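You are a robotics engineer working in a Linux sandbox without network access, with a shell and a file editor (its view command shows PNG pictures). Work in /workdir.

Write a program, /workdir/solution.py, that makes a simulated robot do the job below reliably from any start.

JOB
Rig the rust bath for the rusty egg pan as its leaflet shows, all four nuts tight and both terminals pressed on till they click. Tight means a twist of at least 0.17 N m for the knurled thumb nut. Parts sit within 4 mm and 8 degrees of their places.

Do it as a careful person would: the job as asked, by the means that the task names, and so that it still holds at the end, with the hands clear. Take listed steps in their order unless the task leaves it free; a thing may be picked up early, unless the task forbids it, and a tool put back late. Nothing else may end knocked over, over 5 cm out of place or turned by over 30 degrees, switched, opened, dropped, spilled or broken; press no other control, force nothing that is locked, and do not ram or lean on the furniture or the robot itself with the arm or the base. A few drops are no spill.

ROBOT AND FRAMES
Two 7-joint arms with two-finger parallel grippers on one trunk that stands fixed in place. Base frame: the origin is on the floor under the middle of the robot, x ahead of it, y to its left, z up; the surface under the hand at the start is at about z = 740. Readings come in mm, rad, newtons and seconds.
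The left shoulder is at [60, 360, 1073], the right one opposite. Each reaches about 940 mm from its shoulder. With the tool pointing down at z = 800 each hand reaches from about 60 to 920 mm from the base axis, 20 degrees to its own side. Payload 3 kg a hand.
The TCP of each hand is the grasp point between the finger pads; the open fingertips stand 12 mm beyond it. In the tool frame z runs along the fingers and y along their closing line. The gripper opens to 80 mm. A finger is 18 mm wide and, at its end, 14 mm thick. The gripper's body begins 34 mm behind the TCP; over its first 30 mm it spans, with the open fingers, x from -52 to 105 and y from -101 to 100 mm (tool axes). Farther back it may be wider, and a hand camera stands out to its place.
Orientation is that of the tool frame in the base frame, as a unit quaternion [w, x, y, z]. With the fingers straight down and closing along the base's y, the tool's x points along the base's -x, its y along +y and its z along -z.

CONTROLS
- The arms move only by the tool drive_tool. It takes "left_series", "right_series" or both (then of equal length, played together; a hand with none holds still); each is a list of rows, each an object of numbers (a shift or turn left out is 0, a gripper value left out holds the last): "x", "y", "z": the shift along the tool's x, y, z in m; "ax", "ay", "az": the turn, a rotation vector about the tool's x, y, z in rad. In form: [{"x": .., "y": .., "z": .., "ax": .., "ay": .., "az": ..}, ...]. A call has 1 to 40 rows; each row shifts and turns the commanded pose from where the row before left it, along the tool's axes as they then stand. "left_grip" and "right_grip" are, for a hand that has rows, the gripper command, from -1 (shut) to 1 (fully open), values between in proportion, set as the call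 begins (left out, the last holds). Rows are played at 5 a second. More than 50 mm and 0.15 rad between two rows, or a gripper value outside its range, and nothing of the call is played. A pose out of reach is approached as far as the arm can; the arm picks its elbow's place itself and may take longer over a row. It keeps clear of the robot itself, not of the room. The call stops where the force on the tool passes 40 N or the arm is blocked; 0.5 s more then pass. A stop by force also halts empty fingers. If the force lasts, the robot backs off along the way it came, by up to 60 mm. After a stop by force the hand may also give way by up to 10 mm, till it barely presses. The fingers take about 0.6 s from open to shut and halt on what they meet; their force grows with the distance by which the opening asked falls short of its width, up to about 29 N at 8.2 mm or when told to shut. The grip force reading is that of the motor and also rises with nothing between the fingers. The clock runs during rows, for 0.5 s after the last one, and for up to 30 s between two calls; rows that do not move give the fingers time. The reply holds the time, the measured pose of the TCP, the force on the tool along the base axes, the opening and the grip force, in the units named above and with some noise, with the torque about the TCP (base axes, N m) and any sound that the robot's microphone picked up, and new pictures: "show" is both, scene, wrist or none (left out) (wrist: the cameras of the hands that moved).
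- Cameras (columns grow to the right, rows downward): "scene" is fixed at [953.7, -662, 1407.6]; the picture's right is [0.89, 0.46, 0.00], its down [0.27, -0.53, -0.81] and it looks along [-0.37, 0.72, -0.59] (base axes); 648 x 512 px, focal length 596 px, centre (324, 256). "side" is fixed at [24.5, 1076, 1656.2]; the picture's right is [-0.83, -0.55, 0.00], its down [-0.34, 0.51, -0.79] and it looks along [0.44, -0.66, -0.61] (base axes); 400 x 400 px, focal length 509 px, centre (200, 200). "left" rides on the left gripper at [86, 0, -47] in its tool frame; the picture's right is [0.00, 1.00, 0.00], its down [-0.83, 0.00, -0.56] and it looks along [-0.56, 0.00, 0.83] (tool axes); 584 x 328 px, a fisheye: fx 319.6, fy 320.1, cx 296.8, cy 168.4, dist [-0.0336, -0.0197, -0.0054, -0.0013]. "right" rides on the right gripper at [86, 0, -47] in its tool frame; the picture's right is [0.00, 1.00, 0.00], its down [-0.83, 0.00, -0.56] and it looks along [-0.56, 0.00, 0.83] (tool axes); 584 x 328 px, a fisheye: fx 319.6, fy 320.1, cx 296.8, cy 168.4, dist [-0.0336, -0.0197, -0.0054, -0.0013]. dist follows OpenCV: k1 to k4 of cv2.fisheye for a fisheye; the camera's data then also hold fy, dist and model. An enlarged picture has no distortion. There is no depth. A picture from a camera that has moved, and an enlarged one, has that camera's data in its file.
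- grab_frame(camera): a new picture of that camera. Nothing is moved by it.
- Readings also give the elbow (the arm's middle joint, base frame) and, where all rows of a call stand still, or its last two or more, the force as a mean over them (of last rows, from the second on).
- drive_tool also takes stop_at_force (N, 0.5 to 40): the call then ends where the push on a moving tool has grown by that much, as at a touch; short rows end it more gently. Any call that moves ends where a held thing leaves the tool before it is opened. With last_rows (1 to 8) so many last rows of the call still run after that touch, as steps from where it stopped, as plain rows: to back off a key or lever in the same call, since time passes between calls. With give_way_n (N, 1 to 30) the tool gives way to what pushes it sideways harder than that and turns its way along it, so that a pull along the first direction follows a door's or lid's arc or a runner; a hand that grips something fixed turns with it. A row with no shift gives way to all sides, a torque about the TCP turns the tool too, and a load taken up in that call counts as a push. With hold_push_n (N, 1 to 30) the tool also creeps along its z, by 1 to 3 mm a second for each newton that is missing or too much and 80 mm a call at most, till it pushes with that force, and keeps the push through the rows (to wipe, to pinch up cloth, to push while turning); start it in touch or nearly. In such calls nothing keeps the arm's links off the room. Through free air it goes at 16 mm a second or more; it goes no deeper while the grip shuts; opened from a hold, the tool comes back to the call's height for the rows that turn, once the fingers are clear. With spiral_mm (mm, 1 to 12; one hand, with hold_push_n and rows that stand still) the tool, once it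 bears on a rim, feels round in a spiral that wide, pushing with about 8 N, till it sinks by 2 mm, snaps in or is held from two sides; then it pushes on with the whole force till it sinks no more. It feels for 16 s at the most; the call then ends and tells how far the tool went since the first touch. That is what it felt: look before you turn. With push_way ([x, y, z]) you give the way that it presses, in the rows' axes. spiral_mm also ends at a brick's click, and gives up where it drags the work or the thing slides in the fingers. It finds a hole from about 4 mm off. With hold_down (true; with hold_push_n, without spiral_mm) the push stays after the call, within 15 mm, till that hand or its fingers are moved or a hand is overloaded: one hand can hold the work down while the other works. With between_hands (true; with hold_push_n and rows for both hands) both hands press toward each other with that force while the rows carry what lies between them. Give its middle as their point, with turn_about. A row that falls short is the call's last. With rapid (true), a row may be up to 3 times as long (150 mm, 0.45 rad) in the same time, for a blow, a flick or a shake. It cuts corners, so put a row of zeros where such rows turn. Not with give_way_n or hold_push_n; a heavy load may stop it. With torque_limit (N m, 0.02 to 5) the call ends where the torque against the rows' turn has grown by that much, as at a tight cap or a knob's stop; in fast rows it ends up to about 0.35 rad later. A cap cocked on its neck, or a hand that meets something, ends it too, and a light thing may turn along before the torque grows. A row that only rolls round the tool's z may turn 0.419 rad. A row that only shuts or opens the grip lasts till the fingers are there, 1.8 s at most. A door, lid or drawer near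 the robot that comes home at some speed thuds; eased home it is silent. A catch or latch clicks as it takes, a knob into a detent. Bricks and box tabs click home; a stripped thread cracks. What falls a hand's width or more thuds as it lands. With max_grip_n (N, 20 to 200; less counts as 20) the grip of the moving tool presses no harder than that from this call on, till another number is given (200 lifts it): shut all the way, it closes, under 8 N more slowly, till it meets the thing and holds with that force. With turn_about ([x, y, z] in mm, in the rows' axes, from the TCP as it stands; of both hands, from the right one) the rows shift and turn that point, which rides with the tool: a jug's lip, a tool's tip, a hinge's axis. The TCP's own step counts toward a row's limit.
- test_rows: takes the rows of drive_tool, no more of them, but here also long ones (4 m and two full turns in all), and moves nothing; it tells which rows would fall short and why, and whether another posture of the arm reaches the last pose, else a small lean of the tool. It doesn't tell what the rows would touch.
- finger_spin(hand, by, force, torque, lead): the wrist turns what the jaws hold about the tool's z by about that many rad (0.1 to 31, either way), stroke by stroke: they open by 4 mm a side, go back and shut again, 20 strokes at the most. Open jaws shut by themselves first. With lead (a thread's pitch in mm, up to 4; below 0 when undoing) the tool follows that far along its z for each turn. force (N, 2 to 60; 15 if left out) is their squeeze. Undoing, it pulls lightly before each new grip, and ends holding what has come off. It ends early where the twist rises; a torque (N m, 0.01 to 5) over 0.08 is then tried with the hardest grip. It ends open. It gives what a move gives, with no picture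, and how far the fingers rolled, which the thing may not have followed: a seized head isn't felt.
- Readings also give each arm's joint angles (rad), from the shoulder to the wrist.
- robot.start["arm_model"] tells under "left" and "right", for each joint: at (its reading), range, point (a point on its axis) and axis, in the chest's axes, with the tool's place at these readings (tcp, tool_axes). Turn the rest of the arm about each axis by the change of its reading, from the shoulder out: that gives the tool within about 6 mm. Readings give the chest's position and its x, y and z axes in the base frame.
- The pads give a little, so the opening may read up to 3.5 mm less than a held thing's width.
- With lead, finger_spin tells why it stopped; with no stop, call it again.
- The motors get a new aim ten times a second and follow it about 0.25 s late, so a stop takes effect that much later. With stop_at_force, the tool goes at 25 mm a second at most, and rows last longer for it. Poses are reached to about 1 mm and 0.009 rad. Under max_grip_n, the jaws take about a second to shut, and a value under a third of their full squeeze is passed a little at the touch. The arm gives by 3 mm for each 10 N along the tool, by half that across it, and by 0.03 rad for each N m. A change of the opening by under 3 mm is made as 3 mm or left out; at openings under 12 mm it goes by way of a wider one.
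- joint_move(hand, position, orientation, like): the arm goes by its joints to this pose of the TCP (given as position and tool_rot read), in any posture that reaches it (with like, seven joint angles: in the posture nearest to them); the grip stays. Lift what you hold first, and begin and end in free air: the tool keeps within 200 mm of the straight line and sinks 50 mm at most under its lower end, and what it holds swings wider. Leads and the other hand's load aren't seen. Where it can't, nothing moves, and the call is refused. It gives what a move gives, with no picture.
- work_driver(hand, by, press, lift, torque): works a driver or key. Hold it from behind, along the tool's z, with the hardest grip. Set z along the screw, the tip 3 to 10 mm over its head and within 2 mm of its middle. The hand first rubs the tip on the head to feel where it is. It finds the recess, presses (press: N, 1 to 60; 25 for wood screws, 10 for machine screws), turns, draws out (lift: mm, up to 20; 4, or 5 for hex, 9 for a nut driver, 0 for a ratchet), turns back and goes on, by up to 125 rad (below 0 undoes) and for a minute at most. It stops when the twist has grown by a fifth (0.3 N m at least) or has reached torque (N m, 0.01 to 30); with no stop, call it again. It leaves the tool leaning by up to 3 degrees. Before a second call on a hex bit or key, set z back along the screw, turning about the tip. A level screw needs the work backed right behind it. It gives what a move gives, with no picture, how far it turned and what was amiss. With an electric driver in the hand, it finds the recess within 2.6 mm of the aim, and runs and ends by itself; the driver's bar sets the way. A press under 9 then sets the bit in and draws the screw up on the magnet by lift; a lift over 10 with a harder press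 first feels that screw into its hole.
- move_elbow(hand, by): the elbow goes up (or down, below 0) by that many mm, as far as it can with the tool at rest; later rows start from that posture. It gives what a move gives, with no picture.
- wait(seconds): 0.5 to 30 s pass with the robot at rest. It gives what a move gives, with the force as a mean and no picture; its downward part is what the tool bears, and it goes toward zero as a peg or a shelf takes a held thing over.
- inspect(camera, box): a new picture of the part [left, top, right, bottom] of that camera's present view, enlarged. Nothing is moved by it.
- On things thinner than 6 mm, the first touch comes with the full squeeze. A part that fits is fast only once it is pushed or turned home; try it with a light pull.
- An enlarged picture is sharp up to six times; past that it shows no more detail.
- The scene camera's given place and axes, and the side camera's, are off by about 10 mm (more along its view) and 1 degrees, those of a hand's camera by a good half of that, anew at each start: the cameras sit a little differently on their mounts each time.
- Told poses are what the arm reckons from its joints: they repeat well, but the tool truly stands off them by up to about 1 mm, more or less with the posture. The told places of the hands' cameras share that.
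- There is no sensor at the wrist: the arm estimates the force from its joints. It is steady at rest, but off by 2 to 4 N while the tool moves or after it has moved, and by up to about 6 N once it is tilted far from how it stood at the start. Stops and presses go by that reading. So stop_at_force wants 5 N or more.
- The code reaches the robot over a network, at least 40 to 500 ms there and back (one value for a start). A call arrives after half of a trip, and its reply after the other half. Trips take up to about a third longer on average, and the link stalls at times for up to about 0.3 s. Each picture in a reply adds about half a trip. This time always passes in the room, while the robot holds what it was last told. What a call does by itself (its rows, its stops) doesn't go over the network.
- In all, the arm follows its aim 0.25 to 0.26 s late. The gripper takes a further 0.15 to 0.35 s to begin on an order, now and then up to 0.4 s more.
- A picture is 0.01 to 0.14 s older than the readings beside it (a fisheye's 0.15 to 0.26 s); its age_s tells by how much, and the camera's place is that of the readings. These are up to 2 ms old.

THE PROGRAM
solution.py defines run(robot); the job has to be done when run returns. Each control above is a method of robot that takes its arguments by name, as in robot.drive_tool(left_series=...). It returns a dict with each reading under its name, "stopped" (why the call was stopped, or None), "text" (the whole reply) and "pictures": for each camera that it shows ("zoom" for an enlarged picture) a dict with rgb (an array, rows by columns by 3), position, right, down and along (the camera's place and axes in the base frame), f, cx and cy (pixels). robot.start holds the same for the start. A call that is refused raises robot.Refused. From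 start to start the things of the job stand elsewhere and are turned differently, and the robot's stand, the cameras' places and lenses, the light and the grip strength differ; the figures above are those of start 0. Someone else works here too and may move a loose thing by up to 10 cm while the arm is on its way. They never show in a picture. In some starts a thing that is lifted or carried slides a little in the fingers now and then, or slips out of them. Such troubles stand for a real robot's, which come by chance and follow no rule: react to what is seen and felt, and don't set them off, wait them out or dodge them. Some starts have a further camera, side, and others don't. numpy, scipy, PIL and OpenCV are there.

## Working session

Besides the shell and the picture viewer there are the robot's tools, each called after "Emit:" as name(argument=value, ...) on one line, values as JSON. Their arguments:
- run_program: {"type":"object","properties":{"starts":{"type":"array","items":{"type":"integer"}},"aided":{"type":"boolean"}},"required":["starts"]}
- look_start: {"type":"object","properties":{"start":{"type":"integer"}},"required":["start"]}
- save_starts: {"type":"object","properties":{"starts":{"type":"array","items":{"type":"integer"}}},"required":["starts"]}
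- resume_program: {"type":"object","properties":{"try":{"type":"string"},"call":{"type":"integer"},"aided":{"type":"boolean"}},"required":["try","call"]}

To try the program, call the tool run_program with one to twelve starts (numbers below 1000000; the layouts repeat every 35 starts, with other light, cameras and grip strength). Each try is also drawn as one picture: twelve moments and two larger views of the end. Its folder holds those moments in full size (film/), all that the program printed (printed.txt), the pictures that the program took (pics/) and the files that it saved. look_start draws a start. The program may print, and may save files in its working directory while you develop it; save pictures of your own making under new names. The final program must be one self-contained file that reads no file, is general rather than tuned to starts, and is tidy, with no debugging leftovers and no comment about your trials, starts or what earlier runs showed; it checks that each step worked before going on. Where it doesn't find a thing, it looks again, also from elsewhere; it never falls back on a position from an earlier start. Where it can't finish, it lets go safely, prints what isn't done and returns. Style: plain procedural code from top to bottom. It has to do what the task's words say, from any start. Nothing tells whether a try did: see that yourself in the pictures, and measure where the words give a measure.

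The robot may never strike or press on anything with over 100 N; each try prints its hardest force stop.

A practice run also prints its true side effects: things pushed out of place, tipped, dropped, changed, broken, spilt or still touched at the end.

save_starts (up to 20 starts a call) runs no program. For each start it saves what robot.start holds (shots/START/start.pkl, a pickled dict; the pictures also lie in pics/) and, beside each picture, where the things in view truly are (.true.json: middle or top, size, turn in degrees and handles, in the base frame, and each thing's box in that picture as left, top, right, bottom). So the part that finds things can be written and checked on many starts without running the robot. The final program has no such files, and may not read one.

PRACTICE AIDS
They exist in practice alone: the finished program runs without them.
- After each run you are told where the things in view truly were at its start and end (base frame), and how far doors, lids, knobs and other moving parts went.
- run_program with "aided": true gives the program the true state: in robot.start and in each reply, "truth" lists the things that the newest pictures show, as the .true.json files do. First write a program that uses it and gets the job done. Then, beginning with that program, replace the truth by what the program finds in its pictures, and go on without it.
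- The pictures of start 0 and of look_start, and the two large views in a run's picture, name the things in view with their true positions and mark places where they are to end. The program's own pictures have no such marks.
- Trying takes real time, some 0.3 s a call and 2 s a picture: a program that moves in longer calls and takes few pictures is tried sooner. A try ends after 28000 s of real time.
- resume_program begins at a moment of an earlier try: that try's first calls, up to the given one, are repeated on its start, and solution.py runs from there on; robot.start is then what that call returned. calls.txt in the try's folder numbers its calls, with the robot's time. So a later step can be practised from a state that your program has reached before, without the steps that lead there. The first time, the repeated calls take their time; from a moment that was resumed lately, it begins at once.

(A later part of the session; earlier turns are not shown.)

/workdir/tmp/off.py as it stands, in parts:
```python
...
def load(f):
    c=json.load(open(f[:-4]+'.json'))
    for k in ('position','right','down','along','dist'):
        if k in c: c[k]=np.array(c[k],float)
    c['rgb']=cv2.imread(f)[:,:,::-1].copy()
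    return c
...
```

Emit:
run_program(starts=[124,67,68,69,70,71,72,73,74,75,76,77])

```text
start 124: the program ran to its end; ended at 490 s after 353 calls; force stops 0; side effects: none; picture: runs/029_start124/film.png
truly, at the start (base frame, mm): plastic screen middle [508.0, 55.0, 814.0], turned -90.0 degrees; plastic screen middle [563.0, 55.0, 814.0], turned -90.0 degrees; steel anode middle [395.0, -130.0, 825.0], turned -90.0 degrees; steel anode middle [395.0, -185.0, 825.0], turned -90.0 degrees; steel anode middle [395.0, -240.0, 825.0], turned -90.0 degrees; steel anode middle [395.0, -295.0, 825.0], turned -90.0 degrees; rusty egg pan middle [500.0, -170.0, 840.0], turned -90.0 degrees; wooden bridge middle [487.0, 330.0, 772.0], turned -90.0 degrees; short copper link middle [280.0, 330.0, 767.0], turned -90.0 degrees; short copper link middle [328.0, 330.0, 767.0], turned -90.0 degrees; long copper link middle [376.0, 330.0, 767.0], turned -90.0 degrees; copper terminal link middle [424.0, 330.0, 775.0], turned -90.0 degrees; stem thermometer middle [444.0, -128.0, 764.0], turned 1.0 degrees; knurled thumb nut middle [437.0, -267.0, 760.0], turned -115.0 degrees; knurled thumb nut middle [585.0, -98.0, 760.0], turned -92.0 degrees; knurled thumb nut middle [362.0, -312.0, 760.0], turned -85.0 degrees
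truly, at the end (base frame, mm): plastic screen middle [327.0, 55.0, 828.0], turned -90.0 degrees; plastic screen middle [393.0, 55.0, 828.0], turned -90.0 degrees; steel anode middle [417.0, 145.0, 839.0], turned -90.0 degrees; steel anode middle [302.0, 145.0, 839.0], turned -90.0 degrees; steel anode middle [418.0, -35.0, 839.0], turned -90.0 degrees; steel anode middle [302.0, -35.0, 839.0], turned -90.0 degrees; rusty egg pan middle [360.0, 55.0, 854.0], turned -90.0 degrees; wooden bridge middle [361.0, 55.0, 878.0], turned -90.0 degrees; short copper link middle [280.0, 330.0, 767.0], turned -90.0 degrees; short copper link middle [328.0, 330.0, 767.0], turned -90.0 degrees; long copper link middle [376.0, 330.0, 767.0], turned -90.0 degrees; copper terminal link middle [424.0, 330.0, 775.0], turned -90.0 degrees; stem thermometer middle [360.0, -4.0, 856.0], turned -35.0 degrees; knurled thumb nut middle [437.0, -267.0, 760.0], turned -115.0 degrees; knurled thumb nut middle [585.0, -98.0, 760.0], turned -92.0 degrees; knurled thumb nut middle [362.0, -312.0, 760.0], turned -85.0 degrees
Trying again: the right arm does not get to where it is wanted.
Trying again: the right arm does not get to where it is wanted.
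Trying again: the right arm does not get to where it is wanted.
Trying again: the right arm does not get to where it is wanted.
Stopping: the short link 1 could not be fitted.
Not done: short link 1, short link 2, long link, terminal link, nut 1, nut 2, nut 3, nut 4, black cap, red cap

start 67: the program ran to its end; ended at 1511 s after 696 calls; force stops 0; side effects: none; picture: runs/029_start67/film.png
truly, at the start (base frame, mm): plastic screen middle [658.0, 105.0, 814.0], turned -90.0 degrees; plastic screen middle [713.0, 105.0, 814.0], turned -90.0 degrees; steel anode middle [545.0, -80.0, 825.0], turned -90.0 degrees; steel anode middle [545.0, -135.0, 825.0], turned -90.0 degrees; steel anode middle [545.0, -190.0, 825.0], turned -90.0 degrees; steel anode middle [545.0, -245.0, 825.0], turned -90.0 degrees; rusty egg pan middle [650.0, -120.0, 840.0], turned -90.0 degrees; wooden bridge middle [637.0, 380.0, 772.0], turned -90.0 degrees; short copper link middle [430.0, 380.0, 767.0], turned -90.0 degrees; short copper link middle [478.0, 380.0, 767.0], turned -90.0 degrees; long copper link middle [526.0, 380.0, 767.0], turned -90.0 degrees; copper terminal link middle [574.0, 380.0, 775.0], turned -90.0 degrees; stem thermometer middle [511.0, -279.0, 764.0], turned -151.0 degrees; knurled thumb nut middle [424.0, -142.0, 760.0], turned 28.0 degrees; knurled thumb nut middle [570.0, -293.0, 760.0], turned 150.0 degrees; knurled thumb nut middle [583.0, -159.0, 760.0], turned -34.0 degrees
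truly, at the end (base frame, mm): plastic screen middle [477.0, 104.0, 828.0], turned -90.0 degrees; plastic screen middle [543.0, 104.0, 828.0], turned -90.0 degrees; steel anode middle [567.0, 196.0, 839.0], turned -90.0 degrees; steel anode middle [518.0, -145.0, 845.0], turned -86.0 degrees; steel anode middle [545.0, -190.0, 825.0], turned -90.0 degrees; steel anode middle [545.0, -245.0, 825.0], turned -90.0 degrees; rusty egg pan middle [511.0, 105.0, 854.0], turned -90.0 degrees; wooden bridge middle [637.0, 380.0, 772.0], turned -90.0 degrees; short copper link middle [430.0, 380.0, 767.0], turned -90.0 degrees; short copper link middle [478.0, 380.0, 767.0], turned -90.0 degrees; long copper link middle [526.0, 380.0, 767.0], turned -90.0 degrees; copper terminal link middle [574.0, 380.0, 775.0], turned -90.0 degrees; stem thermometer middle [511.0, -279.0, 764.0], turned -151.0 degrees; knurled thumb nut middle [424.0, -142.0, 760.0], turned 28.0 degrees; knurled thumb nut middle [570.0, -293.0, 760.0], turned 150.0 degrees; knurled thumb nut middle [583.0, -159.0, 760.0], turned -34.0 degrees
Trying again: the anode 2 was dropped for practice.
Trying again: the anode 2 was not found.
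Trying again: the anode 2 was not found.
Trying again: the anode 2 was not found.
Trying again: the anode 2 was not found.
Stopping: the anode 2 could not be fitted.
Not done: anode 2, anode 3, anode 4, bridge, thermometer, short link 1, short link 2, long link, terminal link, nut 1, nut 2, nut 3, nut 4, black cap, red cap

start 68: the program ran to its end; ended at 8 s after 3 calls; force stops 2, the hardest at 68 N; side effects: none; picture: runs/029_start68/film.png
truly, at the start (base frame, mm): plastic screen middle [658.0, 205.0, 814.0], turned -90.0 degrees; plastic screen middle [713.0, 205.0, 814.0], turned -90.0 degrees; steel anode middle [545.0, 20.0, 825.0], turned -90.0 degrees; steel anode middle [545.0, -35.0, 825.0], turned -90.0 degrees; steel anode middle [545.0, -90.0, 825.0], turned -90.0 degrees; steel anode middle [545.0, -145.0, 825.0], turned -90.0 degrees; rusty egg pan middle [650.0, -20.0, 840.0], turned -90.0 degrees; wooden bridge middle [637.0, 480.0, 772.0], turned -90.0 degrees; short copper link middle [430.0, 480.0, 767.0], turned -90.0 degrees; short copper link middle [478.0, 480.0, 767.0], turned -90.0 degrees; long copper link middle [526.0, 480.0, 767.0], turned -90.0 degrees; copper terminal link middle [574.0, 480.0, 775.0], turned -90.0 degrees; stem thermometer middle [564.0, -187.0, 764.0], turned 117.0 degrees; knurled thumb nut middle [588.0, 44.0, 760.0], turned -178.0 degrees; knurled thumb nut middle [398.0, 193.0, 760.0], turned -105.0 degrees; knurled thumb nut middle [706.0, -72.0, 760.0], turned -167.0 degrees
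truly, at the end (base frame, mm): plastic screen middle [658.0, 205.0, 814.0], turned -90.0 degrees; plastic screen middle [713.0, 205.0, 814.0], turned -90.0 degrees; steel anode middle [545.0, 20.0, 825.0], turned -90.0 degrees; steel anode middle [545.0, -35.0, 825.0], turned -90.0 degrees; steel anode middle [545.0, -90.0, 825.0], turned -90.0 degrees; steel anode middle [545.0, -145.0, 825.0], turned -90.0 degrees; rusty egg pan middle [650.0, -20.0, 840.0], turned -90.0 degrees; wooden bridge middle [637.0, 480.0, 772.0], turned -90.0 degrees; short copper link middle [430.0, 480.0, 767.0], turned -90.0 degrees; short copper link middle [478.0, 480.0, 767.0], turned -90.0 degrees; long copper link middle [526.0, 480.0, 767.0], turned -90.0 degrees; copper terminal link middle [574.0, 480.0, 775.0], turned -90.0 degrees; stem thermometer middle [564.0, -187.0, 764.0], turned 117.0 degrees; knurled thumb nut middle [588.0, 44.0, 760.0], turned -178.0 degrees; knurled thumb nut middle [398.0, 193.0, 760.0], turned -105.0 degrees; knurled thumb nut middle [706.0, -72.0, 760.0], turned -167.0 degrees
Stopping: the right arm does not get to where it is wanted.
The hands are not all clear: the right arm does not get to where it is wanted.
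Not done: pan, screen 1, screen 2, anode 1, anode 2, anode 3, anode 4, bridge, thermometer, short link 1, short link 2, long link, terminal link, nut 1, nut 2, nut 3, nut 4, black cap, red cap

start 69: the program ran to its end; ended at 1439 s after 602 calls; force stops 0; side effects: none; picture: runs/029_start69/film.png
truly, at the start (base frame, mm): plastic screen middle [708.0, 55.0, 814.0], turned -90.0 degrees; plastic screen middle [763.0, 55.0, 814.0], turned -90.0 degrees; steel anode middle [595.0, -130.0, 825.0], turned -90.0 degrees; steel anode middle [595.0, -185.0, 825.0], turned -90.0 degrees; steel anode middle [595.0, -240.0, 825.0], turned -90.0 degrees; steel anode middle [595.0, -295.0, 825.0], turned -90.0 degrees; rusty egg pan middle [700.0, -170.0, 840.0], turned -90.0 degrees; wooden bridge middle [687.0, 330.0, 772.0], turned -90.0 degrees; short copper link middle [480.0, 330.0, 767.0], turned -90.0 degrees; short copper link middle [528.0, 330.0, 767.0], turned -90.0 degrees; long copper link middle [576.0, 330.0, 767.0], turned -90.0 degrees; copper terminal link middle [624.0, 330.0, 775.0], turned -90.0 degrees; stem thermometer middle [745.0, -265.0, 764.0], turned -136.0 degrees; knurled thumb nut middle [635.0, -131.0, 760.0], turned 76.0 degrees; knurled thumb nut middle [784.0, -133.0, 760.0], turned 5.0 degrees; knurled thumb nut middle [556.0, -280.0, 760.0], turned -113.0 degrees
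truly, at the end (base frame, mm): plastic screen middle [528.0, 55.0, 828.0], turned -90.0 degrees; plastic screen middle [593.0, 55.0, 828.0], turned -90.0 degrees; steel anode middle [618.0, 145.0, 839.0], turned -95.0 degrees; steel anode middle [502.0, 145.0, 839.0], turned -95.0 degrees; steel anode middle [618.0, -34.0, 839.0], turned -90.0 degrees; steel anode middle [502.0, -34.0, 839.0], turned -90.0 degrees; rusty egg pan middle [560.0, 55.0, 854.0], turned -90.0 degrees; wooden bridge middle [560.0, 56.0, 878.0], turned -90.0 degrees; short copper link middle [561.0, 145.0, 899.0], turned 0.0 degrees; short copper link middle [560.0, -35.0, 899.0], turned 0.0 degrees; long copper link middle [619.0, 56.0, 902.0], turned -90.0 degrees; copper terminal link middle [502.0, 54.0, 910.0], turned -90.0 degrees; stem thermometer middle [560.0, -3.0, 856.0], turned 35.0 degrees; knurled thumb nut middle [618.0, 145.0, 912.0], turned -56.0 degrees; knurled thumb nut middle [784.0, -133.0, 760.0], turned 5.0 degrees; knurled thumb nut middle [502.0, 145.0, 912.0], turned -58.0 degrees
Trying again: the short link 2 was dropped for practice.
Trying again: the nut 3 was dropped for practice.
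Trying again: the right hand cannot get at the nut 3.
Trying again: the right hand cannot get at the nut 3.
Trying again: the right hand cannot get at the nut 3.
Trying again: the right hand cannot get at the nut 3.
Stopping: the nut 3 could not be fitted.
Not done: nut 3, nut 4, black cap, red cap

start 70: the program ran to its end; ended at 642 s after 366 calls; force stops 0; side effects: none; picture: runs/029_start70/film.png
truly, at the start (base frame, mm): plastic screen middle [708.0, 105.0, 814.0], turned -90.0 degrees; plastic screen middle [763.0, 105.0, 814.0], turned -90.0 degrees; steel anode middle [595.0, -80.0, 825.0], turned -90.0 degrees; steel anode middle [595.0, -135.0, 825.0], turned -90.0 degrees; steel anode middle [595.0, -190.0, 825.0], turned -90.0 degrees; steel anode middle [595.0, -245.0, 825.0], turned -90.0 degrees; rusty egg pan middle [700.0, -120.0, 840.0], turned -90.0 degrees; wooden bridge middle [687.0, 380.0, 772.0], turned -90.0 degrees; short copper link middle [480.0, 380.0, 767.0], turned -90.0 degrees; short copper link middle [528.0, 380.0, 767.0], turned -90.0 degrees; long copper link middle [576.0, 380.0, 767.0], turned -90.0 degrees; copper terminal link middle [624.0, 380.0, 775.0], turned -90.0 degrees; stem thermometer middle [740.0, -43.0, 764.0], turned 96.0 degrees; knurled thumb nut middle [506.0, -169.0, 760.0], turned 155.0 degrees; knurled thumb nut middle [679.0, 64.0, 760.0], turned 8.0 degrees; knurled thumb nut middle [768.0, -119.0, 760.0], turned 79.0 degrees
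truly, at the end (base frame, mm): plastic screen middle [528.0, 105.0, 828.0], turned -90.0 degrees; plastic screen middle [592.0, 104.0, 828.0], turned -90.0 degrees; steel anode middle [618.0, 196.0, 839.0], turned -90.0 degrees; steel anode middle [502.0, 195.0, 839.0], turned -90.0 degrees; steel anode middle [617.0, 15.0, 839.0], turned -90.0 degrees; steel anode middle [502.0, 15.0, 839.0], turned -90.0 degrees; rusty egg pan middle [560.0, 105.0, 854.0], turned -90.0 degrees; wooden bridge middle [561.0, 105.0, 878.0], turned -90.0 degrees; short copper link middle [478.0, 387.0, 767.0], turned -91.0 degrees; short copper link middle [528.0, 380.0, 767.0], turned -90.0 degrees; long copper link middle [576.0, 380.0, 767.0], turned -90.0 degrees; copper terminal link middle [624.0, 380.0, 775.0], turned -90.0 degrees; stem thermometer middle [562.0, 47.0, 856.0], turned 126.0 degrees; knurled thumb nut middle [506.0, -169.0, 760.0], turned 155.0 degrees; knurled thumb nut middle [679.0, 64.0, 760.0], turned 8.0 degrees; knurled thumb nut middle [768.0, -119.0, 760.0], turned 79.0 degrees
Trying again: the thermometer slipped out of the fingers.
Trying again: the short link 1 was dropped for practice.
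Trying again: the left hand was stopped on its way.
Trying again: the left hand was stopped on its way.
Trying again: the left hand was stopped on its way.
Trying again: the left hand was stopped on its way.
Stopping: the short link 1 could not be fitted.
Not done: short link 1, short link 2, long link, terminal link, nut 1, nut 2, nut 3, nut 4, black cap, red cap

start 71: the program ran to its end; ended at 2512 s after 1053 calls; force stops 1, the hardest at 40 N; side effects: rb nut3 on the floor; picture: runs/029_start71/film.png
truly, at the start (base frame, mm): plastic screen middle [608.0, 155.0, 814.0], turned -90.0 degrees; plastic screen middle [663.0, 155.0, 814.0], turned -90.0 degrees; steel anode middle [495.0, -30.0, 825.0], turned -90.0 degrees; steel anode middle [495.0, -85.0, 825.0], turned -90.0 degrees; steel anode middle [495.0, -140.0, 825.0], turned -90.0 degrees; steel anode middle [495.0, -195.0, 825.0], turned -90.0 degrees; rusty egg pan middle [600.0, -70.0, 840.0], turned -90.0 degrees; wooden bridge middle [587.0, 430.0, 772.0], turned -90.0 degrees; short copper link middle [380.0, 430.0, 767.0], turned -90.0 degrees; short copper link middle [428.0, 430.0, 767.0], turned -90.0 degrees; long copper link middle [476.0, 430.0, 767.0], turned -90.0 degrees; copper terminal link middle [524.0, 430.0, 775.0], turned -90.0 degrees; stem thermometer middle [507.0, -241.0, 764.0], turned -105.0 degrees; knurled thumb nut middle [666.0, -24.0, 760.0], turned 169.0 degrees; knurled thumb nut middle [557.0, -50.0, 760.0], turned 157.0 degrees; knurled thumb nut middle [446.0, -95.0, 760.0], turned 76.0 degrees
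truly, at the end (base frame, mm): plastic screen middle [428.0, 155.0, 828.0], turned -90.0 degrees; plastic screen middle [492.0, 155.0, 828.0], turned -90.0 degrees; steel anode middle [518.0, 245.0, 839.0], turned -95.0 degrees; steel anode middle [402.0, 245.0, 839.0], turned -95.0 degrees; steel anode middle [518.0, 65.0, 839.0], turned -95.0 degrees; steel anode middle [402.0, 65.0, 839.0], turned -90.0 degrees; rusty egg pan middle [460.0, 155.0, 854.0], turned -90.0 degrees; wooden bridge middle [461.0, 155.0, 878.0], turned -90.0 degrees; short copper link middle [461.0, 245.0, 899.0], turned 0.0 degrees; short copper link middle [461.0, 65.0, 899.0], turned 0.0 degrees; long copper link middle [518.0, 157.0, 902.0], turned -90.0 degrees; copper terminal link middle [402.0, 155.0, 910.0], turned -90.0 degrees; stem thermometer middle [462.0, 97.0, 856.0], turned -175.0 degrees; knurled thumb nut middle [518.0, 65.0, 912.0], turned 177.0 degrees; knurled thumb nut middle [518.0, 245.0, 912.0], turned 61.0 degrees; knurled thumb nut middle [402.0, 245.0, 912.0], turned -132.0 degrees
Trying again: the bridge was dropped for practice.
Trying again: the short link 1 was dropped for practice.
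Trying again: the nut 1 was dropped for practice.
Trying again: the nut 2 was dropped for practice.
Trying again: the nut 4 was dropped for practice.
Trying again: the nut 4 was not found.
Trying again: the nut 4 was not found.
Trying again: the nut 4 was not found.
Trying again: the nut 4 was not found.
Stopping: the nut 4 could not be fitted.
Not done: nut 4, black cap, red cap

start 72: the program ran to its end; ended at 2304 s after 856 calls; force stops 0; side effects: none; picture: runs/029_start72/film.png
truly, at the start (base frame, mm): plastic screen middle [658.0, 105.0, 814.0], turned -90.0 degrees; plastic screen middle [713.0, 105.0, 814.0], turned -90.0 degrees; steel anode middle [545.0, -80.0, 825.0], turned -90.0 degrees; steel anode middle [545.0, -135.0, 825.0], turned -90.0 degrees; steel anode middle [545.0, -190.0, 825.0], turned -90.0 degrees; steel anode middle [545.0, -245.0, 825.0], turned -90.0 degrees; rusty egg pan middle [650.0, -120.0, 840.0], turned -90.0 degrees; wooden bridge middle [637.0, 380.0, 772.0], turned -90.0 degrees; short copper link middle [430.0, 380.0, 767.0], turned -90.0 degrees; short copper link middle [478.0, 380.0, 767.0], turned -90.0 degrees; long copper link middle [526.0, 380.0, 767.0], turned -90.0 degrees; copper terminal link middle [574.0, 380.0, 775.0], turned -90.0 degrees; stem thermometer middle [696.0, -120.0, 764.0], turned 23.0 degrees; knurled thumb nut middle [651.0, -284.0, 760.0], turned 114.0 degrees; knurled thumb nut middle [511.0, -113.0, 760.0], turned 2.0 degrees; knurled thumb nut middle [601.0, -130.0, 760.0], turned -31.0 degrees
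truly, at the end (base frame, mm): plastic screen middle [478.0, 105.0, 828.0], turned -90.0 degrees; plastic screen middle [542.0, 104.0, 828.0], turned -90.0 degrees; steel anode middle [568.0, 195.0, 839.0], turned -95.0 degrees; steel anode middle [452.0, 195.0, 839.0], turned -95.0 degrees; steel anode middle [568.0, 15.0, 839.0], turned -95.0 degrees; steel anode middle [452.0, 15.0, 839.0], turned -94.0 degrees; rusty egg pan middle [511.0, 105.0, 854.0], turned -90.0 degrees; wooden bridge middle [511.0, 104.0, 878.0], turned -90.0 degrees; short copper link middle [511.0, 195.0, 899.0], turned -1.0 degrees; short copper link middle [511.0, 15.0, 899.0], turned 0.0 degrees; long copper link middle [567.0, 105.0, 902.0], turned 90.0 degrees; copper terminal link middle [453.0, 105.0, 910.0], turned -90.0 degrees; stem thermometer middle [511.0, 45.0, 856.0], turned 176.0 degrees; knurled thumb nut middle [452.0, 15.0, 912.0], turned -132.0 degrees; knurled thumb nut middle [568.0, 15.0, 912.0], turned -38.0 degrees; knurled thumb nut middle [568.0, 195.0, 912.0], turned 154.0 degrees
Trying again: the long link was dropped for practice.
Trying again: the terminal link was dropped for practice.
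Trying again: the nut 1 was dropped for practice.
Trying again: the nut 1 slipped out of the fingers.
Trying again: the nut 1 slipped out of the fingers.
Trying again: the nut 3 is no longer where it was.
Trying again: the nut 4 was dropped for practice.
Trying again: the red cap was dropped for practice.
The rust bath is rigged.

start 73: the program ran to its end; ended at 2792 s after 1121 calls; force stops 0; side effects: rb black on the floor; picture: runs/029_start73/film.png
truly, at the start (base frame, mm): plastic screen middle [658.0, 155.0, 814.0], turned -90.0 degrees; plastic screen middle [713.0, 155.0, 814.0], turned -90.0 degrees; steel anode middle [545.0, -30.0, 825.0], turned -90.0 degrees; steel anode middle [545.0, -85.0, 825.0], turned -90.0 degrees; steel anode middle [545.0, -140.0, 825.0], turned -90.0 degrees; steel anode middle [545.0, -195.0, 825.0], turned -90.0 degrees; rusty egg pan middle [650.0, -70.0, 840.0], turned -90.0 degrees; wooden bridge middle [637.0, 430.0, 772.0], turned -90.0 degrees; short copper link middle [430.0, 430.0, 767.0], turned -90.0 degrees; short copper link middle [478.0, 430.0, 767.0], turned -90.0 degrees; long copper link middle [526.0, 430.0, 767.0], turned -90.0 degrees; copper terminal link middle [574.0, 430.0, 775.0], turned -90.0 degrees; stem thermometer middle [719.0, -240.0, 764.0], turned 99.0 degrees; knurled thumb nut middle [477.0, -185.0, 760.0], turned 90.0 degrees; knurled thumb nut middle [591.0, -114.0, 760.0], turned -40.0 degrees; knurled thumb nut middle [628.0, -185.0, 760.0], turned 89.0 degrees
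truly, at the end (base frame, mm): plastic screen middle [477.0, 156.0, 828.0], turned -90.0 degrees; plastic screen middle [543.0, 155.0, 828.0], turned -90.0 degrees; steel anode middle [568.0, 245.0, 839.0], turned -95.0 degrees; steel anode middle [452.0, 245.0, 839.0], turned -95.0 degrees; steel anode middle [568.0, 65.0, 839.0], turned -95.0 degrees; steel anode middle [452.0, 65.0, 839.0], turned -94.0 degrees; rusty egg pan middle [509.0, 155.0, 854.0], turned -90.0 degrees; wooden bridge middle [511.0, 154.0, 878.0], turned -90.0 degrees; short copper link middle [511.0, 245.0, 899.0], turned 0.0 degrees; short copper link middle [511.0, 65.0, 899.0], turned 0.0 degrees; long copper link middle [569.0, 156.0, 902.0], turned -90.0 degrees; copper terminal link middle [453.0, 155.0, 910.0], turned -90.0 degrees; stem thermometer middle [512.0, 96.0, 856.0], turned 154.0 degrees; knurled thumb nut middle [452.0, 65.0, 912.0], turned 98.0 degrees; knurled thumb nut middle [568.0, 65.0, 912.0], turned 176.0 degrees; knurled thumb nut middle [568.0, 245.0, 912.0], turned -57.0 degrees
Trying again: the short link 2 slipped out of the fingers.
Trying again: the short link 2 slipped out of the fingers.
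Trying again: the short link 2 was dropped for practice.
Trying again: the terminal link was dropped for practice.
Trying again: the nut 3 slipped out of the fingers.
Trying again: the nut 3 was dropped for practice.
Trying again: the black cap was dropped for practice.
Trying again: the black cap was not found.
Trying again: the black cap was not found.
Trying again: the black cap was not found.
Trying again: the black cap was not found.
Stopping: the black cap could not be fitted.
Not done: black cap, red cap

start 74: the program ran to its end; ended at 2222 s after 904 calls; force stops 0; side effects: none; picture: runs/029_start74/film.png
truly, at the start (base frame, mm): plastic screen middle [608.0, 55.0, 814.0], turned -90.0 degrees; plastic screen middle [663.0, 55.0, 814.0], turned -90.0 degrees; steel anode middle [495.0, -130.0, 825.0], turned -90.0 degrees; steel anode middle [495.0, -185.0, 825.0], turned -90.0 degrees; steel anode middle [495.0, -240.0, 825.0], turned -90.0 degrees; steel anode middle [495.0, -295.0, 825.0], turned -90.0 degrees; rusty egg pan middle [600.0, -170.0, 840.0], turned -90.0 degrees; wooden bridge middle [587.0, 330.0, 772.0], turned -90.0 degrees; short copper link middle [380.0, 330.0, 767.0], turned -90.0 degrees; short copper link middle [428.0, 330.0, 767.0], turned -90.0 degrees; long copper link middle [476.0, 330.0, 767.0], turned -90.0 degrees; copper terminal link middle [524.0, 330.0, 775.0], turned -90.0 degrees; stem thermometer middle [653.0, -305.0, 764.0], turned -43.0 degrees; knurled thumb nut middle [536.0, -103.0, 760.0], turned -104.0 degrees; knurled thumb nut middle [429.0, -199.0, 760.0], turned -156.0 degrees; knurled thumb nut middle [405.0, -360.0, 760.0], turned 73.0 degrees
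truly, at the end (base frame, mm): plastic screen middle [428.0, 56.0, 828.0], turned -90.0 degrees; plastic screen middle [492.0, 55.0, 828.0], turned -90.0 degrees; steel anode middle [518.0, 145.0, 839.0], turned -95.0 degrees; steel anode middle [402.0, 145.0, 839.0], turned -95.0 degrees; steel anode middle [518.0, -35.0, 839.0], turned -95.0 degrees; steel anode middle [402.0, -35.0, 839.0], turned -95.0 degrees; rusty egg pan middle [461.0, 55.0, 854.0], turned -90.0 degrees; wooden bridge middle [461.0, 55.0, 878.0], turned -90.0 degrees; short copper link middle [461.0, 145.0, 899.0], turned 0.0 degrees; short copper link middle [459.0, -35.0, 899.0], turned 180.0 degrees; long copper link middle [519.0, 56.0, 902.0], turned -90.0 degrees; copper terminal link middle [402.0, 56.0, 910.0], turned -90.0 degrees; stem thermometer middle [461.0, -5.0, 856.0], turned -115.0 degrees; knurled thumb nut middle [518.0, -35.0, 912.0], turned 127.0 degrees; knurled thumb nut middle [518.0, 145.0, 912.0], turned -132.0 degrees; knurled thumb nut middle [402.0, -35.0, 912.0], turned 28.0 degrees
Trying again: the screen 2 slipped out of the fingers.
Trying again: the anode 3 slipped out of the fingers.
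Trying again: the short link 2 was dropped for practice.
Trying again: the left hand was stopped on its way.
Trying again: the nut 2 is not between the fingers.
Trying again: the black cap was dropped for practice.
Trying again: the red cap was dropped for practice.
The rust bath is rigged.

start 75: the program ran to its end; ended at 1835 s after 723 calls; force stops 0; side effects: none; picture: runs/029_start75/film.png
truly, at the start (base frame, mm): plastic screen middle [658.0, 155.0, 814.0], turned -90.0 degrees; plastic screen middle [713.0, 155.0, 814.0], turned -90.0 degrees; steel anode middle [545.0, -30.0, 825.0], turned -90.0 degrees; steel anode middle [545.0, -85.0, 825.0], turned -90.0 degrees; steel anode middle [545.0, -140.0, 825.0], turned -90.0 degrees; steel anode middle [545.0, -195.0, 825.0], turned -90.0 degrees; rusty egg pan middle [650.0, -70.0, 840.0], turned -90.0 degrees; wooden bridge middle [637.0, 430.0, 772.0], turned -90.0 degrees; short copper link middle [430.0, 430.0, 767.0], turned -90.0 degrees; short copper link middle [478.0, 430.0, 767.0], turned -90.0 degrees; long copper link middle [526.0, 430.0, 767.0], turned -90.0 degrees; copper terminal link middle [574.0, 430.0, 775.0], turned -90.0 degrees; stem thermometer middle [721.0, -98.0, 764.0], turned 41.0 degrees; knurled thumb nut middle [443.0, -278.0, 752.0], turned 0.0 degrees; knurled thumb nut middle [543.0, -235.0, 760.0], turned -51.0 degrees; knurled thumb nut middle [406.0, -126.0, 760.0], turned -29.0 degrees
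truly, at the end (base frame, mm): plastic screen middle [478.0, 155.0, 828.0], turned -90.0 degrees; plastic screen middle [542.0, 154.0, 828.0], turned -90.0 degrees; steel anode middle [568.0, 245.0, 839.0], turned -94.0 degrees; steel anode middle [452.0, 245.0, 839.0], turned -95.0 degrees; steel anode middle [568.0, 65.0, 839.0], turned -95.0 degrees; steel anode middle [452.0, 65.0, 839.0], turned -93.0 degrees; rusty egg pan middle [510.0, 155.0, 854.0], turned -90.0 degrees; wooden bridge middle [511.0, 154.0, 878.0], turned -90.0 degrees; short copper link middle [511.0, 244.0, 899.0], turned 0.0 degrees; short copper link middle [509.0, 66.0, 899.0], turned 0.0 degrees; long copper link middle [569.0, 156.0, 902.0], turned -90.0 degrees; copper terminal link middle [453.0, 154.0, 910.0], turned -90.0 degrees; stem thermometer middle [512.0, 95.0, 856.0], turned 175.0 degrees; knurled thumb nut middle [568.0, 65.0, 912.0], turned -174.0 degrees; knurled thumb nut middle [452.0, 65.0, 912.0], turned -96.0 degrees; knurled thumb nut middle [568.0, 245.0, 912.0], turned -17.0 degrees
Trying again: the anode 2 was dropped for practice.
Trying again: the short link 1 was dropped for practice.
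Trying again: the short link 2 was dropped for practice.
The rust bath is rigged.

start 76: the program ran to its end; ended at 265 s after 147 calls; force stops 0; side effects: none; picture: runs/029_start76/film.png
truly, at the start (base frame, mm): plastic screen middle [608.0, 155.0, 814.0], turned -90.0 degrees; plastic screen middle [663.0, 155.0, 814.0], turned -90.0 degrees; steel anode middle [495.0, -30.0, 825.0], turned -90.0 degrees; steel anode middle [495.0, -85.0, 825.0], turned -90.0 degrees; steel anode middle [495.0, -140.0, 825.0], turned -90.0 degrees; steel anode middle [495.0, -195.0, 825.0], turned -90.0 degrees; rusty egg pan middle [600.0, -70.0, 840.0], turned -90.0 degrees; wooden bridge middle [587.0, 430.0, 772.0], turned -90.0 degrees; short copper link middle [380.0, 430.0, 767.0], turned -90.0 degrees; short copper link middle [428.0, 430.0, 767.0], turned -90.0 degrees; long copper link middle [476.0, 430.0, 767.0], turned -90.0 degrees; copper terminal link middle [524.0, 430.0, 775.0], turned -90.0 degrees; stem thermometer middle [541.0, -278.0, 780.0], turned 22.0 degrees; knurled thumb nut middle [543.0, -183.0, 760.0], turned 180.0 degrees; knurled thumb nut middle [358.0, -58.0, 760.0], turned 50.0 degrees; knurled thumb nut middle [445.0, -258.0, 760.0], turned -51.0 degrees
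truly, at the end (base frame, mm): plastic screen middle [427.0, 154.0, 828.0], turned -90.0 degrees; plastic screen middle [669.0, 161.0, 832.0], turned -89.0 degrees; steel anode middle [495.0, -30.0, 825.0], turned -90.0 degrees; steel anode middle [495.0, -85.0, 825.0], turned -90.0 degrees; steel anode middle [495.0, -140.0, 825.0], turned -90.0 degrees; steel anode middle [495.0, -195.0, 825.0], turned -90.0 degrees; rusty egg pan middle [460.0, 155.0, 854.0], turned -90.0 degrees; wooden bridge middle [587.0, 430.0, 772.0], turned -90.0 degrees; short copper link middle [380.0, 430.0, 767.0], turned -90.0 degrees; short copper link middle [428.0, 430.0, 767.0], turned -90.0 degrees; long copper link middle [476.0, 430.0, 767.0], turned -90.0 degrees; copper terminal link middle [524.0, 430.0, 775.0], turned -90.0 degrees; stem thermometer middle [541.0, -278.0, 780.0], turned 22.0 degrees; knurled thumb nut middle [543.0, -183.0, 760.0], turned 180.0 degrees; knurled thumb nut middle [358.0, -58.0, 760.0], turned 50.0 degrees; knurled thumb nut middle [445.0, -258.0, 760.0], turned -51.0 degrees
Trying again: the screen 2 was dropped for practice.
Trying again: the screen 2 slid in the fingers.
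  tools = poses[None] @ np.array([hold for hold, _, _ in holds])[:, None]
            ~~~~~~~~~~~~^~~~~~~~~~~~~~~~~~~~~~~~~~~~~~~~~~~~~~~~~~~~~~~~~~~
ValueError: matmul: Input operand 1 has a mismatch in its core dimension 0, with gufunc signature (n?,k),(k,m?)->(n?,m?) (size 0 is different from 4)

start 77: the program ran to its end; ended at 2088 s after 856 calls; force stops 1, the hardest at 40 N; side effects: none; picture: runs/029_start77/film.png
truly, at the start (base frame, mm): plastic screen middle [608.0, 155.0, 814.0], turned -90.0 degrees; plastic screen middle [663.0, 155.0, 814.0], turned -90.0 degrees; steel anode middle [495.0, -30.0, 825.0], turned -90.0 degrees; steel anode middle [495.0, -85.0, 825.0], turned -90.0 degrees; steel anode middle [495.0, -140.0, 825.0], turned -90.0 degrees; steel anode middle [495.0, -195.0, 825.0], turned -90.0 degrees; rusty egg pan middle [600.0, -70.0, 840.0], turned -90.0 degrees; wooden bridge middle [587.0, 430.0, 772.0], turned -90.0 degrees; short copper link middle [380.0, 430.0, 767.0], turned -90.0 degrees; short copper link middle [428.0, 430.0, 767.0], turned -90.0 degrees; long copper link middle [476.0, 430.0, 767.0], turned -90.0 degrees; copper terminal link middle [524.0, 430.0, 775.0], turned -90.0 degrees; stem thermometer middle [388.0, -252.0, 764.0], turned -153.0 degrees; knurled thumb nut middle [334.0, 207.0, 751.0], turned -148.0 degrees; knurled thumb nut middle [675.0, -7.0, 760.0], turned 6.0 degrees; knurled thumb nut middle [552.0, -138.0, 760.0], turned -81.0 degrees
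truly, at the end (base frame, mm): plastic screen middle [428.0, 155.0, 828.0], turned -90.0 degrees; plastic screen middle [492.0, 154.0, 828.0], turned -90.0 degrees; steel anode middle [518.0, 245.0, 839.0], turned -95.0 degrees; steel anode middle [402.0, 245.0, 839.0], turned -95.0 degrees; steel anode middle [518.0, 65.0, 839.0], turned -95.0 degrees; steel anode middle [402.0, 65.0, 839.0], turned -93.0 degrees; rusty egg pan middle [461.0, 155.0, 854.0], turned -90.0 degrees; wooden bridge middle [461.0, 155.0, 878.0], turned -90.0 degrees; short copper link middle [461.0, 244.0, 899.0], turned 0.0 degrees; short copper link middle [460.0, 65.0, 899.0], turned 0.0 degrees; long copper link middle [519.0, 156.0, 902.0], turned -90.0 degrees; copper terminal link middle [402.0, 156.0, 910.0], turned -91.0 degrees; stem thermometer middle [461.0, 96.0, 856.0], turned -55.0 degrees; knurled thumb nut middle [402.0, 65.0, 912.0], turned -111.0 degrees; knurled thumb nut middle [402.0, 245.0, 912.0], turned 31.0 degrees; knurled thumb nut middle [518.0, 65.0, 912.0], turned -60.0 degrees
Trying again: the anode 4 was dropped for practice.
Trying again: the bridge was dropped for practice.
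Trying again: the long link was dropped for practice.
Trying again: the terminal link was dropped for practice.
Trying again: the nut 1 was dropped for practice.
Trying again: the right arm does not get to where it is wanted.
The rust bath is rigged.
```

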